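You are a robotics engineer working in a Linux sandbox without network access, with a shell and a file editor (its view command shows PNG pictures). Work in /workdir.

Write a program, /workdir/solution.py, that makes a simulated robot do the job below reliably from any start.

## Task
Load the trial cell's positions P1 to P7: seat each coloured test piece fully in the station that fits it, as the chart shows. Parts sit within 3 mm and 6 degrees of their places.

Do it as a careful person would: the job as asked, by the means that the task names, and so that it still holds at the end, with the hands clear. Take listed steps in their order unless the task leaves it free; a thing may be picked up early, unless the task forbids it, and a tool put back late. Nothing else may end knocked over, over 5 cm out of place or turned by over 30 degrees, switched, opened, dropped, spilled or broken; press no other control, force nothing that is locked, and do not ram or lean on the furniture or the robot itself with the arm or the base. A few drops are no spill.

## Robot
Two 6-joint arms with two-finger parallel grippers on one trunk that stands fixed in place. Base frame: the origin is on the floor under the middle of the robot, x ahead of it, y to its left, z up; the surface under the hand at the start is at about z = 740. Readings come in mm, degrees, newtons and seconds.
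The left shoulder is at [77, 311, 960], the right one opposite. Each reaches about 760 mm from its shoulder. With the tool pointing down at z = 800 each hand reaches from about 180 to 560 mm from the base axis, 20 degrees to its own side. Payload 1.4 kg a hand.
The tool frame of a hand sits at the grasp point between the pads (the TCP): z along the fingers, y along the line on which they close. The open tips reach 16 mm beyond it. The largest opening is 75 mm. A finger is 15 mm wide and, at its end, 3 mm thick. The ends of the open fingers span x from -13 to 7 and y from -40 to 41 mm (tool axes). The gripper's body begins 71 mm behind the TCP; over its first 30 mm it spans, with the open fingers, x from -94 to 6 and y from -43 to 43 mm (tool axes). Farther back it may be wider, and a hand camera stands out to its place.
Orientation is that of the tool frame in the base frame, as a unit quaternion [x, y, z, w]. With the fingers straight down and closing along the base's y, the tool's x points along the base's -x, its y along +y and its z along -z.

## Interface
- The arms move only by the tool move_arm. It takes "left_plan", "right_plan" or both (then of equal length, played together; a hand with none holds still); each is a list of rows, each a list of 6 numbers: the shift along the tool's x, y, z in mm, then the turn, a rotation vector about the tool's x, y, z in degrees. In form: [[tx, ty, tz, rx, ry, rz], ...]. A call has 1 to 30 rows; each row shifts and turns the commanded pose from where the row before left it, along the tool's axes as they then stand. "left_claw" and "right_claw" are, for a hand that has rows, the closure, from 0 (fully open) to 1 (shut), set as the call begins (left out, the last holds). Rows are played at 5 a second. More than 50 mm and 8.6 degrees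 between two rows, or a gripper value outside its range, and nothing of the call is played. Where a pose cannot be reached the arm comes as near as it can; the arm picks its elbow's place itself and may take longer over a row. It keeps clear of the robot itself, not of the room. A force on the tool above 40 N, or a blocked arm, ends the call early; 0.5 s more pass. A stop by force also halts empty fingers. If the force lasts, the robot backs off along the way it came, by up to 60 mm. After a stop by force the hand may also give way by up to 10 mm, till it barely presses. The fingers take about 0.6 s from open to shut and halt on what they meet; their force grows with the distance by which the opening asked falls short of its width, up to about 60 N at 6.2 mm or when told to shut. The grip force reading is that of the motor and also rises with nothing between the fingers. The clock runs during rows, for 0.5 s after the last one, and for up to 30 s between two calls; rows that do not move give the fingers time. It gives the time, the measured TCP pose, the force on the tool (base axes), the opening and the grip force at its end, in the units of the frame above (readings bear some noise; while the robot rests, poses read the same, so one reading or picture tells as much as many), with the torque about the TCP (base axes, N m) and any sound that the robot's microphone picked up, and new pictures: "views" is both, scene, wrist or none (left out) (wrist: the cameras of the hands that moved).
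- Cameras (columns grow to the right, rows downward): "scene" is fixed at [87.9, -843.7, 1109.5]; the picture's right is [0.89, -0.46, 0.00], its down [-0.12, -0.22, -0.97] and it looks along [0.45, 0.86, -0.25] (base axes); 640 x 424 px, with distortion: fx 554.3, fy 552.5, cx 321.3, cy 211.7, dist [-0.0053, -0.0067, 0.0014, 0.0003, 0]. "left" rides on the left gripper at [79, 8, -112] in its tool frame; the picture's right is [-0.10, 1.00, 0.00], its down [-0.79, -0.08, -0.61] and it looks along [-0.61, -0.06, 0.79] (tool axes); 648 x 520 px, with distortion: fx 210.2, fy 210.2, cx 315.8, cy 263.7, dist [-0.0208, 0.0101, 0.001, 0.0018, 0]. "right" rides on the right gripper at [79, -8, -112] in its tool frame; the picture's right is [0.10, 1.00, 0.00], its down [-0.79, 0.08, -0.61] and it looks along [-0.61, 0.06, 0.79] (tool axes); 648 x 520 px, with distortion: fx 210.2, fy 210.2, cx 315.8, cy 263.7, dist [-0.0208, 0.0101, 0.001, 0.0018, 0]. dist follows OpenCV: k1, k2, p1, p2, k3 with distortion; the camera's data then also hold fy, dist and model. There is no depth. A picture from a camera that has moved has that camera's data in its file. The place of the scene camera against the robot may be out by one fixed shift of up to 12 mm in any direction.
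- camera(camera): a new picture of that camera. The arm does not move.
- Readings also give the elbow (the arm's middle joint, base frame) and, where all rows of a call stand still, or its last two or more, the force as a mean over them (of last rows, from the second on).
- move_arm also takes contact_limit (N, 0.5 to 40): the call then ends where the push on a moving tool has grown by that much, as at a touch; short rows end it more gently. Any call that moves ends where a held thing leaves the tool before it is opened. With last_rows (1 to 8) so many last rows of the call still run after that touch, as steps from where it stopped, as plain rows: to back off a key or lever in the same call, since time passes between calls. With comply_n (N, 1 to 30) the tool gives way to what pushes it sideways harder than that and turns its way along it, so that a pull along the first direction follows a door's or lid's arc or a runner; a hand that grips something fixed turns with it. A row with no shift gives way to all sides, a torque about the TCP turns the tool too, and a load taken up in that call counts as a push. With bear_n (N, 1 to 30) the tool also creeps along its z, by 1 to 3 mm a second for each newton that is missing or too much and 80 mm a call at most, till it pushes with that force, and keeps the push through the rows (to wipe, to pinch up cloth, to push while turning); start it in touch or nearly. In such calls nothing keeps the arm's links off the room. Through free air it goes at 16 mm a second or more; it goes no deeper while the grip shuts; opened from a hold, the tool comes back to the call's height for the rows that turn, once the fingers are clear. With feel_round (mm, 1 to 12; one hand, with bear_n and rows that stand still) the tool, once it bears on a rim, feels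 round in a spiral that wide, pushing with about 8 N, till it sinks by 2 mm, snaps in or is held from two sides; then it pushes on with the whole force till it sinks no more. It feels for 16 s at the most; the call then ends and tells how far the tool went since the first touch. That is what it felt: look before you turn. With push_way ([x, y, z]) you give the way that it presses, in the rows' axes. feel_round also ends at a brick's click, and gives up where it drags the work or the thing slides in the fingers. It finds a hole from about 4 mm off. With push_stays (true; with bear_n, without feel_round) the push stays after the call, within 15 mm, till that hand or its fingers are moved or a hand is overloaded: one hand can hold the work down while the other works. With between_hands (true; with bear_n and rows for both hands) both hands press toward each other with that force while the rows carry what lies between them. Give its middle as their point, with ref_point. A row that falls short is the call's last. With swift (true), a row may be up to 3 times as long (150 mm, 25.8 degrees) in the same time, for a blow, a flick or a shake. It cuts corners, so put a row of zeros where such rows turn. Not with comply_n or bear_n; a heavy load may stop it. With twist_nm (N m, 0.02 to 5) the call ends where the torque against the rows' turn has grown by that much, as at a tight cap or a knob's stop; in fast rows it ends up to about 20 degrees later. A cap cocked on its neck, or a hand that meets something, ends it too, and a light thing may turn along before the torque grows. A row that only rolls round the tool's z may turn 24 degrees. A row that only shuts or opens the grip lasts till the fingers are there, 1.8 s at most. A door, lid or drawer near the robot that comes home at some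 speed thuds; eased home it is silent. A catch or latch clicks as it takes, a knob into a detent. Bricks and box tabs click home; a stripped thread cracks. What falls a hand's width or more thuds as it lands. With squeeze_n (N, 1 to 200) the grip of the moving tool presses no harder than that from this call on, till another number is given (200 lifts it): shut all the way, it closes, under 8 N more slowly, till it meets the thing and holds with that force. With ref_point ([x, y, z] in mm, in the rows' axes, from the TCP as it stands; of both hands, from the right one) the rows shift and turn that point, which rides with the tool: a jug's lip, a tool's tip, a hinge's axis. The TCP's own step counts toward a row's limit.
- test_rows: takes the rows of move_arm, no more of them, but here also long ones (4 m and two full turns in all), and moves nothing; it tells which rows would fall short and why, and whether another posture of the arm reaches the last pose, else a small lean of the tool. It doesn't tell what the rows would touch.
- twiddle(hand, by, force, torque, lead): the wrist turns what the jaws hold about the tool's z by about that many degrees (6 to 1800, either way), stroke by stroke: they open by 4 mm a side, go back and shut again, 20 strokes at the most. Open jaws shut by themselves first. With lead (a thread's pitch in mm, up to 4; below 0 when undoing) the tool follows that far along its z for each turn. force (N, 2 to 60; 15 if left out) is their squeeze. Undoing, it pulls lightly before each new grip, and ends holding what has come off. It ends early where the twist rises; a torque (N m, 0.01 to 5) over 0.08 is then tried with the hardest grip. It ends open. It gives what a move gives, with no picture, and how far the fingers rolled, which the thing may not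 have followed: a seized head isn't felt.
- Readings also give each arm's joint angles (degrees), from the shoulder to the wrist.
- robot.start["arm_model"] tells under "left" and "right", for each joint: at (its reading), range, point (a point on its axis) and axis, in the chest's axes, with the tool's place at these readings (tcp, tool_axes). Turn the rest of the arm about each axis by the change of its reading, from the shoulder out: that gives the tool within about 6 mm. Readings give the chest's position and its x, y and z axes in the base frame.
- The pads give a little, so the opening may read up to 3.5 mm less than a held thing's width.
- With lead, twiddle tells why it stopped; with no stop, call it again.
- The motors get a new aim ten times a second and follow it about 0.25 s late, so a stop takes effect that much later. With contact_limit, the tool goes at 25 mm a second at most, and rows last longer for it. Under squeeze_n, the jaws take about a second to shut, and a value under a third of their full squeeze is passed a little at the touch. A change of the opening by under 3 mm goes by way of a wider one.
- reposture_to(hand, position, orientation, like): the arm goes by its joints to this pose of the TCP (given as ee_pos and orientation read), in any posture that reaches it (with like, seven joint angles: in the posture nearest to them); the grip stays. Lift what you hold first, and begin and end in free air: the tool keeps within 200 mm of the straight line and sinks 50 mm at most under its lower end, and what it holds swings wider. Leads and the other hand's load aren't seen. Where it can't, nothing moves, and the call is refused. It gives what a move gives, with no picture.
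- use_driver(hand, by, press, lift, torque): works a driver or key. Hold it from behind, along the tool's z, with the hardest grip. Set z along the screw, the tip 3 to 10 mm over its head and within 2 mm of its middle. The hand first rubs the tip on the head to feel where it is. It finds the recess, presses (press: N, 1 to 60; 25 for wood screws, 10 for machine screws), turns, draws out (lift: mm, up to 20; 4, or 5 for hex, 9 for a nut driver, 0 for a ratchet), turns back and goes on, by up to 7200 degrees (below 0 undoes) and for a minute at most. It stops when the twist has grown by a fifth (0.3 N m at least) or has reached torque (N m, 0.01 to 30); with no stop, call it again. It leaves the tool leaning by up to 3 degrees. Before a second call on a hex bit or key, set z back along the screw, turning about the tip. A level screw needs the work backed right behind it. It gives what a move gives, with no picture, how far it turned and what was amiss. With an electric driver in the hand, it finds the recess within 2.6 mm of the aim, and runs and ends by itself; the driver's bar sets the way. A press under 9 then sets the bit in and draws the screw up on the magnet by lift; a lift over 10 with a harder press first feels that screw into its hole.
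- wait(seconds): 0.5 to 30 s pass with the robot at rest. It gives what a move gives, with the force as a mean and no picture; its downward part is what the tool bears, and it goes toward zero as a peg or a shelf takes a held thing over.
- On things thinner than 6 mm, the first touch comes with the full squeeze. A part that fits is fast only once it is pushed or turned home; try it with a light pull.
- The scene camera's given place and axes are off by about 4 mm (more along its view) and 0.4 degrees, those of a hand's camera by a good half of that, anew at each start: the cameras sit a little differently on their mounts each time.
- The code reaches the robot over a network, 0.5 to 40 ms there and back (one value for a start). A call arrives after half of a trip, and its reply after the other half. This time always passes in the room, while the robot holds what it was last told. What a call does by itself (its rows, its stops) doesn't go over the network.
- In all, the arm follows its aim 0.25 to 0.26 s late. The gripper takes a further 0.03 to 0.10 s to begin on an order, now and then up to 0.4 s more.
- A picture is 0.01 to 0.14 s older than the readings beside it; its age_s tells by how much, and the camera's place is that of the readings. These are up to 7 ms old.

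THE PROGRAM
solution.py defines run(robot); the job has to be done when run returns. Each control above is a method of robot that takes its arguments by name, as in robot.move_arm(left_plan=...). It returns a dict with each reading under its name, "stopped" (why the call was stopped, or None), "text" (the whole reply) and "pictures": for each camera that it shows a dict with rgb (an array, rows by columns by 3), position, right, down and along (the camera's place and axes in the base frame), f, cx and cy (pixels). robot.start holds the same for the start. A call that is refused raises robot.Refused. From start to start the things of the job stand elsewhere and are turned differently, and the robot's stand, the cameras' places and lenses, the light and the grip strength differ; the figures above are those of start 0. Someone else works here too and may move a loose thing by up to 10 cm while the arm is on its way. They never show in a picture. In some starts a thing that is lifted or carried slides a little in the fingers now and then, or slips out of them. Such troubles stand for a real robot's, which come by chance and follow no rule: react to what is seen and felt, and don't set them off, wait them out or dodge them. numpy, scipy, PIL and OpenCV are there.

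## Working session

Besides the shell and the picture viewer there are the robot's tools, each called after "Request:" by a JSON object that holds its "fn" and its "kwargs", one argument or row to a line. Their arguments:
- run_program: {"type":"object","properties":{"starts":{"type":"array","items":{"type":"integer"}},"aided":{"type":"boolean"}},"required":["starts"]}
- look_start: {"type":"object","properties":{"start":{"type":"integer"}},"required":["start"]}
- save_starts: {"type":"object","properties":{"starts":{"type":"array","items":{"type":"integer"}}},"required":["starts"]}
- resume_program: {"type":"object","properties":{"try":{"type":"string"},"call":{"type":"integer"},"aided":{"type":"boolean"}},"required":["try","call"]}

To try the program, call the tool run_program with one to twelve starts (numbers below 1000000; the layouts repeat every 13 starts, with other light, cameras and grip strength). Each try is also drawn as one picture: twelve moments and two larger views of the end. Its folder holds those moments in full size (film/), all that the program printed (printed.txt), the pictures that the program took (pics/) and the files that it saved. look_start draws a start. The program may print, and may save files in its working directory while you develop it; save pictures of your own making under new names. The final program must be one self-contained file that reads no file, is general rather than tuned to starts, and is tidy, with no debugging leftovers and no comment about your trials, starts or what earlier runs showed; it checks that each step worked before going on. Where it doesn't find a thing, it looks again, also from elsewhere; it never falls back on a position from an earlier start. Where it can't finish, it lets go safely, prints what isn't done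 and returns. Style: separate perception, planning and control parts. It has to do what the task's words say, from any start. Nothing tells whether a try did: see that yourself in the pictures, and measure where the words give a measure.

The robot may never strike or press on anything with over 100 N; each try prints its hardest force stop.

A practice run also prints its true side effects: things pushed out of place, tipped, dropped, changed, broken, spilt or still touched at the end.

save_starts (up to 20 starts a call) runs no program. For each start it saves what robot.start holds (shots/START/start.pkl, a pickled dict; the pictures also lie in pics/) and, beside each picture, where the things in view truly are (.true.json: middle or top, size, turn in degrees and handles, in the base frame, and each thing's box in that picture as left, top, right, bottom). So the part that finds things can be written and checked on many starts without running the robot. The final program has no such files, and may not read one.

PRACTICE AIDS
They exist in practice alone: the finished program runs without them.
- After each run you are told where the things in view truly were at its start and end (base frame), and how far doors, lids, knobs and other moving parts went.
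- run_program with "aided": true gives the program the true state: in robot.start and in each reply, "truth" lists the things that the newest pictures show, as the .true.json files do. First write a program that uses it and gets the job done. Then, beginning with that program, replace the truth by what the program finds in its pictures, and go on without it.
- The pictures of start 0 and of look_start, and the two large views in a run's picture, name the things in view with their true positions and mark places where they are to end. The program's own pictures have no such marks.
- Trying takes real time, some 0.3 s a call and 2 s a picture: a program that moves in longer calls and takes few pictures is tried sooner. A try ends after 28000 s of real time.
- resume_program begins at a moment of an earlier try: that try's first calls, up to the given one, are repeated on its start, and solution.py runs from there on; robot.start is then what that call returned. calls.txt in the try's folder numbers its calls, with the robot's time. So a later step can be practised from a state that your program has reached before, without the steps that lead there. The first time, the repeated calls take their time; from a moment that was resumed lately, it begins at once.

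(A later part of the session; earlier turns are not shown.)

```bash
cd /workdir && cat src/10_geometry.py src/20_models.py
```

```text
"""Load the trial cell: seat the seven test pieces in their stations P1 to P7.

Lengths are in mm and angles in degrees; poses are 4 x 4 matrices. The work is planned in the cell
frame: its origin is on the plate between P3 and P5, x points to the rail, y to P1, z up.
The file has six parts: geometry, models, perception, planning, control and the job itself.
"""
from dataclasses import dataclass, field
from functools import cached_property, partial
from itertools import product

import cv2
import numpy as np
from numpy.linalg import inv, norm
from scipy.spatial import ConvexHull
from scipy.spatial.transform import Rotation

# ======================================================================================== geometry

X, Y, Z = range(3)
EYE = np.eye(4)
UP = np.array([0., 0., 1.])


def unit(vectors):
    return vectors / np.maximum(norm(vectors, axis=-1, keepdims=True), 1e-9)


def dot(a, b):
    return (a * b).sum(-1)


def ramp(value, zero, one):
    """Rises from 0 to 1 as the value goes from `zero` to `one`."""
    return np.clip((value - zero) / (one - zero), 0, 1)


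def shift(x=0., y=0., z=0.):
    offset = np.stack(np.broadcast_arrays(x, y, z), -1)
    pose = np.tile(EYE, offset.shape[:-1] + (1, 1))
    pose[..., :3, 3] = offset
    return pose


def spin(axis, degrees):
    angle = np.radians(degrees)
    i, j = (axis + 1) % 3, (axis + 2) % 3
    pose = np.tile(EYE, np.shape(angle) + (1, 1))
    pose[..., i, i] = pose[..., j, j] = np.cos(angle)
    pose[..., j, i], pose[..., i, j] = np.sin(angle), -np.sin(angle)
    return pose


def pose_of(vector):
    """Pose from six numbers: a shift and a rotation vector."""
    vector = np.asarray(vector, float)
    pose = shift(vector[..., 0], vector[..., 1], vector[..., 2])
    turns = Rotation.from_rotvec(vector[..., 3:].reshape(-1, 3), degrees=True)
    pose[..., :3, :3] = turns.as_matrix().reshape(vector.shape[:-1] + (3, 3))
    return pose


def vector_of(pose):
    turns = Rotation.from_matrix(pose[..., :3, :3].reshape(-1, 3, 3)).as_rotvec(degrees=True)
    return np.concatenate([pose[..., :3, 3], turns.reshape(pose.shape[:-2] + (3,))], -1)


def carry(pose, points):
    return points @ np.swapaxes(pose[..., :3, :3], -1, -2) + pose[..., None, :3, 3]


def moved(pose, offset):
    """The pose shifted by an offset that is given in the outer frame."""
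    return shift(*np.moveaxis(np.asarray(offset, float), -1, 0)) @ pose


def line_between(start, end, step=8.):
    """Poses along a straight line."""
    change = vector_of(inv(start) @ end)
    count = int(max(norm(change[:3]) / step, norm(change[3:]) / 2)) + 1
    return start @ pose_of(np.arange(count + 1)[:, None] / count * change)


def way_across(way, axis):
    """The direction nearest to a way that is square to an axis."""
    return unit(way - dot(way, axis)[..., None] * axis)


def spread(*deviations):
    return np.diag(np.square(np.array(deviations, float)))


def with_slopes(function, values, step=.01):
    """A function's result at the values, and its slopes against each of them."""
    count = values.shape[-1]
    results = function(values[..., None, :] + step * np.eye(count + 1, count, -1))
    return results[..., 0, :], np.swapaxes(results[..., 1:, :] - results[..., :1, :], -1, -2) / step


def least_squares(slopes, wanted, noise, freedom):
    """The change for which slopes @ change comes nearest to what is wanted, each in its own measure."""
    gain = spread(*freedom) @ slopes.T
    return gain @ np.linalg.solve(slopes @ gain + spread(*noise), wanted)


SIDES = {"left": 1, "right": -1}
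JOINT_RANGE = np.array([[-148, -88, 22, -88, 2, -118], [173, 118, 175, 88, 178, 118]], float)
PARKED = np.array([-33., 6., 93., 81., 90., -32.])
SHOULDER, SHOULDER_OUT = np.array([60., 300., 960.]), 20.
UPPER_ARM, FOREARM, FOREARM_RISE, WRIST_LINK = 264., 245., 60., 74.
WRIST_TO_TOOL = shift(166.3, 0, -44) @ spin(Y, 90)


def other_hand(hand):
    return "left" if hand == "right" else "right"


def shoulder_of(hand):
    return SHOULDER * [1, SIDES[hand], 1]


def arm_frames(hand, joints):
    """Base-frame poses of the elbow, the two wrist joints and the tool."""
    side, q = SIDES[hand], np.moveaxis(np.asarray(joints, float), -1, 0)
    upper = shift(*shoulder_of(hand)) @ spin(Z, -side * q[0]) @ shift(SHOULDER_OUT) @ spin(Y, q[1])
    elbow = upper @ shift(z=UPPER_ARM) @ spin(Y, q[2] - 90)
    bend = elbow @ shift(FOREARM, 0, FOREARM_RISE) @ spin(Y, q[3])
    wrist = bend @ shift(WRIST_LINK) @ spin(Z, side * (q[4] - 90))
    return elbow, bend, wrist, wrist @ spin(X, -side * q[5]) @ WRIST_TO_TOOL


def tool_at(hand, joints):
    return arm_frames(hand, joints)[-1]


def joints_for(hand, tool):
    """Joint angles for base-frame tool poses; NaN where the arm is too short."""
    side = SIDES[hand]
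    wrist = tool @ inv(WRIST_TO_TOOL)
    x, y, z = np.moveaxis(wrist[..., :3, 3] - shoulder_of(hand), -1, 0)
    heading = np.degrees(np.arctan2(y, x))
    local = spin(Z, -heading) @ wrist
    pitch = np.arctan2(-local[..., 2, 0], local[..., 0, 0])
    yaw = np.arcsin(np.clip(local[..., 1, 0], -1, 1))
    roll = np.arctan2(-local[..., 1, 2], local[..., 1, 1])
    out = np.hypot(x, y) - SHOULDER_OUT - WRIST_LINK * np.cos(pitch)
    up = z + WRIST_LINK * np.sin(pitch)
    lower = np.hypot(FOREARM, FOREARM_RISE)
    cosine = (out ** 2 + up ** 2 - UPPER_ARM ** 2 - lower ** 2) / (2 * UPPER_ARM * lower)
    fold = np.arccos(np.where(np.abs(cosine) <= 1, cosine, np.nan))
    lean = np.arctan2(out, up) - np.arctan2(lower * np.sin(fold), UPPER_ARM + lower * cosine)
    elbow = fold + np.arctan2(FOREARM_RISE, FOREARM)
    rest = [lean, elbow, pitch - lean - elbow + np.pi / 2, np.pi / 2 + side * yaw, -side * roll]
    return np.stack([-side * heading, *np.degrees(rest)], -1)


def joint_room(joints):
    """Distance of the tightest joint from the end of its range; below 0 if out of reach."""
    room = np.minimum(joints - JOINT_RANGE[0], JOINT_RANGE[1] - joints).min(-1)
    return np.nan_to_num(room, nan=-1.)


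class Solid:
    """A convex body, given by points that span it."""

    def __init__(self, corners, planes=None):
        if planes is None:
            planes = np.unique(ConvexHull(corners).equations.round(4), axis=0)
        self.corners, self.planes = corners, planes
        self.low, self.high = corners.min(0), corners.max(0)
        self.middle = (self.low + self.high) / 2
        self.radius = norm(corners - self.middle, axis=1).max()

    def placed(self, pose):
        return Solid(carry(pose, self.corners), self.planes @ inv(pose))

    def distance(self, points):
        """A lower bound of the distance from the body; below 0 inside it."""
        return (points @ self.planes[:, :3].T + self.planes[:, 3]).max(-1)

    def hides(self, eye, points):
        """Whether the body stands between each point and the eye."""
        length = norm(eye - points, axis=1)
        way, toward = (eye - points) / length[:, None], self.middle - points
        nearest = np.clip(dot(toward, way), 0, length)[:, None] * way
        hidden = norm(toward - nearest, axis=1) < self.radius
        if hidden.any():
            slope = way[hidden] @ self.planes[:, :3].T
            slope[np.abs(slope) < 1e-9] = 1e-9
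            meet = -(points[hidden] @ self.planes[:, :3].T + self.planes[:, 3]) / slope
            enter = np.where(slope < 0, meet, 0).max(1)
            leave = np.minimum(np.where(slope > 0, meet, np.inf).min(1), length[hidden])
            hidden[hidden] = leave > np.maximum(enter, 1.5)
        return hidden


def circle(radius, corners=32, phase=0.):
    angles = np.radians(phase) + 2 * np.pi * np.arange(corners) / corners
    return radius * np.c_[np.cos(angles), np.sin(angles)]


def rectangle(length, width, cut=0.):
    a, b = length / 2, width / 2
    half = [[a, cut - b], [a, b - cut], [a - cut, b], [cut - a, b]] if cut else [[a, -b], [a, b]]
    return np.vstack([half, -np.array(half)])


def at_height(outline, z):
    return np.c_[outline, np.full(len(outline), float(z))]


def block(xs, ys, zs):
    return Solid(np.array([[x, y, z] for x in xs for y in ys for z in zs], float))


# ========================================================================================== models

CREASE, CONTOUR, BRIGHT_INSIDE, BRIGHT_LINE = range(4)


class Shape:
    """The solids of an object and the edges by which a camera can find it."""

    def __init__(self, rounding=0., spacing=3.):
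        self.rounding, self.spacing = rounding, spacing
        self.solids, self.segments = [], []

    def lines(self, starts, ends, face=UP, other_face=UP, kind=CREASE):
        """Edges between two faces with the given outward normals."""
        count = len(starts)
        faces = [np.broadcast_to(normal, (count, 3)) for normal in (face, other_face)]
        self.segments.append(np.column_stack([starts, ends, *faces, np.broadcast_to(kind, count)]))
        return self

    def marking(self, outline, z, pose=EYE, kind=CREASE):
        """A closed line on a flat face: a label or the rim of a hole."""
        points = carry(pose, at_height(outline, z))
        return self.lines(points, np.roll(points, -1, 0), pose[:3, Z], pose[:3, Z], kind)

    def prism(self, outline, bottom, top, pose=EYE, rims=(CREASE, CREASE), sides=True):
        low, high = (carry(pose, at_height(outline, z)) for z in (bottom, top))
        self.solids.append(Solid(np.vstack([low, high])))
        faces = unit(np.cross(np.roll(low, -1, 0) - low, high - low))
        for points, cap, kind in zip((low, high), (-pose[:3, Z], pose[:3, Z]), rims):
            if kind is not None:
                self.lines(points, np.roll(points, -1, 0), faces, cap, kind)
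        if sides:
            before = np.roll(faces, 1, 0)
            self.lines(low, high, faces, before, np.where(dot(faces, before) > .75, CONTOUR, CREASE))
        return self

    @cached_property
    def corners(self):
        return np.vstack([solid.corners for solid in self.solids])

    @cached_property
    def samples(self):
        """Points along all edges, with their directions, their two faces and their kinds."""
        segments = np.vstack(self.segments)
        lengths = norm(segments[:, 3:6] - segments[:, :3], axis=1)
        counts = np.maximum(1, np.round(lengths / self.spacing)).astype(int)
        part = np.concatenate([(np.arange(count) + .5) / count for count in counts])
        rows = np.repeat(segments, counts, 0)
        along = rows[:, 3:6] - rows[:, :3]
        return rows[:, :3] + part[:, None] * along, unit(along), rows[:, 6:9], rows[:, 9:12], rows[:, 12]

    def edges_seen_from(self, eye):
        """Visible edge points, their directions and kinds, and whether they bound the object."""
        points, _, face, other, kinds = self.samples
        sight = unit(eye - points)
        a, b = dot(sight, face), dot(sight, other)
        seen = np.flatnonzero(np.where(kinds == CONTOUR, a * b < 0, np.maximum(a, b) > .08))
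        lifted = points[seen] + .3 * unit(face + other)[seen]
        for solid in self.solids:
            free = ~solid.hides(eye, lifted)
            seen, lifted = seen[free], lifted[free]
        points, along, face, other, kinds = (part[seen] for part in self.samples)
        outer = (a * b < 0)[seen]
        sideways = unit(np.cross(along, sight[seen]))
        flip = np.where(outer & (dot(sideways, face + other) < 0), -1, 1)[:, None]
        bulge = np.where(outer[:, None], sideways * flip, unit(face + other))
        core = (face + other) / (1 + dot(face, other))[:, None]
        return points + self.rounding * (bulge - core), along * flip, kinds, outer


# ---- the cell

TABLE_LEVEL, TABLE_X, TABLE_Y = -12., (-350., 460.), (-650., 650.)
PLATE_X, PLATE_Y = (-70.6, 165.), (-224., 224.)
PLATE_ABOVE_FLOOR = 752.
BACK_ROW, PITCH = 96.2, 55.
RAIL_FRONT, RAIL_BACK, RAIL_SIDE, RAIL_TOP = 83.1, 158.2, 214., 93.2
STATIONS = [
    shift(.2, 165, 25.2),
    shift(96.2, 110, 75) @ spin(Z, 30),
    shift(.2, 55, 22.9),
    shift(86.6, 0, 89.6) @ spin(Y, -22) @ spin(Z, 90),
    shift(.2, -55, 27.3) @ spin(Z, -70),
    shift(96.1, -103.9, 62.3) @ spin(X, -15) @ spin(Z, -90),
    shift(.2, -165, 27.6) @ spin(Z, 50),
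]
PLATE_HUE, RAIL_HUE = 228, 48


def add_plate(shape):
    for k in range(7):
        y, back = (3 - k) * PITCH, k % 2
        shape.marking(rectangle(18.3, 28.3) + [50.3 if back else -52.75, y], 0, kind=BRIGHT_INSIDE)
        if k < 6:
            here, there = np.array([[[BACK_ROW * back, y, 0]], [[BACK_ROW * (1 - back), y - PITCH, 0]]])
            shape.lines(.75 * here + .25 * there, .25 * here + .75 * there, kind=BRIGHT_LINE)
        if back:
            foot = shift(BACK_ROW, y)
            shape.prism(circle(20), 0, 4.1, foot, (None, CREASE), sides=False)
            shape.prism(circle(12.9), 4.1, STATIONS[k][Z, 3] - 26, foot, (None, None))
    border = at_height([[75, PLATE_Y[1]], [PLATE_X[0], PLATE_Y[1]], [PLATE_X[0], PLATE_Y[0]],
                        [75, PLATE_Y[0]]], 0)
    shape.lines(border[:-1], border[1:])


def add_stations(shape):
    cup, square, pin, hexagon, forks, slot, twin_pins = STATIONS
    socket, stub, bare = (CONTOUR, CREASE), (None, CREASE), (None, None)
    shape.prism(circle(25.8), -25, 0, cup, stub).marking(circle(18.8), 0, cup)
    shape.prism(rectangle(45.7, 45.7, 3), -24.6, 0, square, socket).marking(rectangle(29.3, 29.3), 0, square)
    shape.prism(circle(24.8), -6.9, 0, pin, socket)
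    shape.prism(circle(9.5, 24), 0, 30.6, pin, bare).marking(circle(7.9, 12), 32.6, pin)
    shape.prism(circle(30.8), -25.7, 0, hexagon, socket).marking(circle(16.9, 6), 0, hexagon)
    for screw in circle(24, 6):
        shape.marking(circle(3, 6) + screw, .5, hexagon)
    shape.prism(rectangle(68, 38.9, 3), -27.3, -21.1, forks, stub, sides=False)
    shape.prism(rectangle(59.7, 31.5, 3), -23.1, 0, slot, socket).marking(rectangle(45.8, 18), 0, slot)
    shape.prism(rectangle(71.9, 35.7, 5), -7.3, 0, twin_pins, socket, sides=False)
    for end in (-1, 1):
        shape.prism(rectangle(9.6, 15.2) + [24 * end, 0], -21.1, 0, forks, stub, sides=False)
        for prong in (-11.2, 11.2):
            shape.prism(rectangle(9.6, 7.2) + [24 * end, prong], -21.1, 13.9, forks, (None, CONTOUR))
        shape.prism(circle(4.8, 16) + [19 * end, 0], 0, 17.1, twin_pins, bare)
        shape.marking(circle(4.1, 8) + [19 * end, 0], 18.6, twin_pins)


def add_rail(shape):
    bar = dict(bottom=RAIL_TOP - 5.7, top=RAIL_TOP - 1, rims=(CONTOUR, CONTOUR), sides=False)
    posts = [(RAIL_BACK, 0)] + [(x, y) for x in (RAIL_FRONT, RAIL_BACK) for y in (-RAIL_SIDE, RAIL_SIDE)]
    for post in posts:
        shape.prism(rectangle(11.3, 11.3) + post, 0, RAIL_TOP, rims=(None, CONTOUR))
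    shape.prism(rectangle(4.7, 2 * RAIL_SIDE) + [RAIL_BACK, 0], **bar)
    for y in (-RAIL_SIDE, RAIL_SIDE):
        shape.prism(rectangle(RAIL_BACK - RAIL_FRONT, 4.7) + [(RAIL_FRONT + RAIL_BACK) / 2, y], **bar)
    return shape


def rail_walls(bottom, top):
    sides = [block((RAIL_FRONT - 6, RAIL_BACK + 6), (y - 6, y + 6), (bottom, top))
             for y in (-RAIL_SIDE, RAIL_SIDE)]
    return sides + [block((RAIL_BACK - 6, RAIL_BACK + 6), (-RAIL_SIDE, RAIL_SIDE), (bottom, top))]


CELL = Shape()
add_plate(CELL)
add_stations(CELL)
PLATE = block(PLATE_X, PLATE_Y, (TABLE_LEVEL, 0))
CHART_ZONE = Solid(np.array([[x, y, z] for y in (-380., 380.)
                             for x, z in ((205, TABLE_LEVEL), (310, 290), (460, 290), (460, TABLE_LEVEL))]))
FIXED_OBSTACLES = [*CELL.solids, *rail_walls(0, RAIL_TOP), PLATE, CHART_ZONE]
add_rail(CELL)
RAIL_FRAME = add_rail(Shape()).solids + rail_walls(0, 7)


# ---- the pieces

@dataclass
class Pinch:
    """A way to take a piece between the jaws."""
    heading: float          # of the line on which the jaws close
    width: float
    face: tuple             # width and height of the flat on which a pad bears
    cost: float = 0.
    room: float = 24.       # how much wider than the piece the jaws come down

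    @property
    def opening(self):
        return self.width + self.room

    @property
    def release(self):
        return self.width + min(self.room, 13)


@dataclass(eq=False)
class Piece:
    """A test piece. Its frame is at its middle, with z up as it sits in its station."""
    name: str
    hue: float | None       # None for white
    shape: Shape
    symmetries: np.ndarray  # turns that leave the piece looking the same
    rests: np.ndarray       # turns under which it lies still on a table; the first is upright
    pinches: list
    grip_heights: tuple     # heights of the grasp point over its middle
    seat: np.ndarray        # its pose when it is fully seated
    stroke: float           # the way from the mouth of the station down to the seat
    weight: float           # N
    yaws: np.ndarray = field(init=False)

    def __post_init__(self):
        upright = (self.symmetries[:, Z, Z] > .99).sum()
        self.yaws = np.arange(0, 360 / upright, 15.)

    @property
    def axis(self):
        """The direction in which it comes out of its station."""
        return self.seat[:3, Z]

    def off_seat(self, pose):
        """Shift and turn of the piece from its seat, in the station's axes."""
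        return vector_of(inv(self.seat) @ self.like(pose, self.seat))

    def in_station(self, pose):
        off = self.off_seat(pose)
        return norm(off[:2]) < 5 and -5 < off[Z] < self.stroke and norm(off[3:5]) < 12

    def like(self, pose, reference):
        """Of the poses in which the piece looks the same, the one turned least from the reference."""
        poses = pose @ self.symmetries
        return poses[np.einsum("nij,ij->n", poses[:, :3, :3], reference[:3, :3]).argmax()]


def turns_about(axis, count, flip_axis):
    turns = spin(axis, np.arange(count) * 360 / count)
    return np.vstack([turns, turns @ spin(flip_axis, 180)])


def peg(outline, height, rounding, holes=()):
    shape = Shape(rounding, spacing=2.).prism(outline, -height / 2, height / 2)
    for hole in holes:
        shape.marking(hole, height / 2).marking(hole, height / 2, spin(X, 180))
    return shape


def shaft_shape():
    shape = Shape(rounding=1., spacing=2.).prism(circle(16.2, 8, 22.5), -17, 17, spin(Y, 90))
    for end in (-90, 90):
        shape.prism(circle(7, 16), 17, 36, spin(Y, end), (None, CREASE))
    return shape


def across_corners(diagonal, width, height, skews):
    """Makeshift pinches on two opposite corners, for a piece whose faces cannot be reached."""
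    return [Pinch(diagonal + skew, width * np.cos(np.radians(skew)), (0, height), 5 + abs(skew) / 5, 12.)
            for skew in skews]


STANDING_OR_LYING = spin(X, [0, 90])
ON_ANY_FACE = np.array([EYE, spin(X, 90), spin(Y, 90)])
PIECES = [
    Piece("red slug", 2, peg(circle(17), 54, 2.4), turns_about(Z, 24, X), STANDING_OR_LYING,
          [Pinch(90, 34, (0, 50))], (12, 17, 22), STATIONS[0] @ shift(z=9), 18, 1.9),
    Piece("blue block", 218, peg(rectangle(28, 28), 54, 2.7), turns_about(Z, 4, X), STANDING_OR_LYING,
          [Pinch(90, 28, (24, 50)), *across_corners(45, 38.5, 50, (0, -15, 15))],
          (12, 17, 22), STATIONS[1] @ shift(z=9), 18, 1.6),
    Piece("green bush", 135, peg(circle(17), 44, 1., [circle(10.5)]), turns_about(Z, 24, X), STANDING_OR_LYING,
          [Pinch(90, 34, (0, 42))], (8, 15), STATIONS[2] @ shift(z=23), 31.6, .9),
    Piece("yellow plug", 45, peg(circle(15, 6), 56, 2.1), turns_about(Z, 6, X), STANDING_OR_LYING,
          [Pinch(90, 26, (13, 52)), *across_corners(0, 29.5, 52, (0,))],
          (13, 18, 23), STATIONS[3] @ shift(z=10), 18, 1.2),
    Piece("orange shaft", 21, shaft_shape(), turns_about(X, 8, Z), EYE[None],
          [Pinch(90, 30, (32, 12))], (7, 10), STATIONS[4] @ shift(z=7), 21.9, 1.4),
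    Piece("purple key", 273, peg(rectangle(44, 16), 48, 2.4), turns_about(Z, 2, X), ON_ANY_FACE,
          [Pinch(90, 16, (40, 44)), Pinch(0, 44, (12, 44), .3),
           *across_corners(20, 46, 44, (0, 15)), *across_corners(-20, 46, 44, (0, -15))],
          (15, 20), STATIONS[5] @ shift(z=8), 16, 1.2),
    Piece("white link", None, peg(rectangle(64, 24, 5), 22, 1.5, [circle(6, 16) + [x, 0] for x in (-19, 19)]),
          turns_about(Z, 2, X), STANDING_OR_LYING, [Pinch(90, 24, (54, 20)), Pinch(0, 64, (14, 20), 9, 11.)],
          (10, 13), STATIONS[6] @ shift(z=11), 18.6, .9),
]


# ---- the robot; its hand is given in the tool frame

FULL_OPENING = 75.
FINGER_FRONT, FINGER_TIP = 6., 16.
FINGER_LEVELS = np.array([14., 8., 0., -8., -20., -35., -50., -60.])
FINGER_THICKNESS = np.array([3.3, 4.3, 5.8, 7., 11.4, 17.9, 23.8, 23.7])
FINGER_BACK = np.array([-5.3, -11., -17.9, -23., -30.3, -40.9])
FINGER_PROFILE = np.array([(6, 16), (-5, 16), (-20, -2), (-40, -26), (-60, -42), (-92, -52), (-92, -63),
                           (6, -63)], float)
BODY_PROFILE = np.array([(6, -60), (-94, -60), (-94, -101), (6, -101)], float)
CAMERA_PROFILE = np.array([(6, -115), (62, -113), (74, -98), (98, -118), (86, -132)], float)
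HAND_BODY = [block((-94, 8), (-66, 66), (-101, -60)), block((-75, -13), (-31, 31), (-200, -101))]


def finger_thickness(z):
    return np.interp(-z, -FINGER_LEVELS, FINGER_THICKNESS)


def finger_shape(opening):
    """The outline of the two fingers as the hand's own camera sees it."""
    shape, facing = Shape(spacing=2.), unit(np.array([1., 0., -.5]))
    front = np.full(len(FINGER_LEVELS), FINGER_FRONT)
    for side in (-1, 1):
        ridge = np.c_[front, side * (opening / 2 + FINGER_THICKNESS), FINGER_LEVELS]
        back = np.c_[FINGER_BACK, np.full(6, side * opening / 2), FINGER_LEVELS[:6]]
        tip = np.array([[FINGER_FRONT, side * (opening / 2 + y), FINGER_TIP] for y in (.5, 2)])
        for line in (ridge, back, tip):
            shape.lines(line[:-1], line[1:], facing, facing)
    return shape


def hand_solids(opening):
    """What hides things from the hand's camera, drawn a little too large."""
    profile = FINGER_PROFILE[[0, 1, 2, 3, 6, 7]] + [1, 1.5]
    fingers = [Solid(np.array([[x, side * (opening / 2 + y), z] for x, z in profile
                               for y in (1, finger_thickness(z) + 1.5)])) for side in (-1, 1)]
    return fingers + HAND_BODY


def sight_line(hand):
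    """Points on the way from the hand's camera to what it holds."""
    return np.linspace([79., 8 * SIDES[hand], -112.], [0., 0., 12.], 12)[1:-3]


def points_round(profile, spacing):
    edges = zip(profile, np.roll(profile, -1, 0))
    return np.vstack([np.linspace(a, b, int(norm(b - a) / spacing) + 1, endpoint=False) for a, b in edges])


FINGER_RIM, BODY_RIM, CAMERA_RIM = (points_round(profile, spacing) for profile, spacing in
                                    ((FINGER_PROFILE, 8), (BODY_PROFILE, 15), (CAMERA_PROFILE, 12)))


def hand_points(hand, opening):
    """Points on the skin of the gripper and its camera."""
    depth = finger_thickness(FINGER_RIM[:, 1])
    layers = [(FINGER_RIM, side * (opening / 2 + y)) for side in (-1, 1) for y in (0, depth)]
    layers += [(BODY_RIM, y) for y in np.linspace(-43, 43, 6)]
    layers += [(CAMERA_RIM, 8 * SIDES[hand] + y) for y in (-14, 0, 14)]
    return np.vstack([np.insert(rim, 1, y, axis=1) for rim, y in layers])


def around(points, size):
    """The solid that wraps cubes of this half size at the points."""
    return Solid((np.asarray(points)[:, None] + block(*[(-size, size)] * 3).corners).reshape(-1, 3))


STAND = [block((-85, 160), (-432, 432), (808, 868)), block((-40, 40), (-40, 40), (868, 1600)),
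         *(block((10, 110), (y - 50, y + 50), (868, 1020)) for y in (-300, 300))]


def arm_solids(hand, joints):
    """Rough base-frame bodies of an arm: upper arm, forearm, wrist, gripper and camera."""
    elbow, bend, wrist, tool = arm_frames(hand, joints)
    knuckle = carry(elbow, np.array([[0., 0., 0.], [0., 0., FOREARM_RISE]]))
    motors = carry(wrist, np.array([[0., 0., 0.], [0., 0., 65.], [70., 0., 0.]]))
    gripper = [[x, y, z] for y in (-50, 50) for x, z in FINGER_PROFILE[[0, 1, 5]]]
    gripper = np.vstack([gripper, HAND_BODY[0].corners])
    camera = np.vstack([np.insert(CAMERA_PROFILE, 1, y, axis=1) for y in (-22, 22)])
    return [around([shoulder_of(hand), elbow[:3, 3]], 38), around([*knuckle, bend[:3, 3]], 38),
            around([bend[:3, 3], *motors], 34), Solid(carry(tool, gripper)), Solid(carry(tool, camera))]
```

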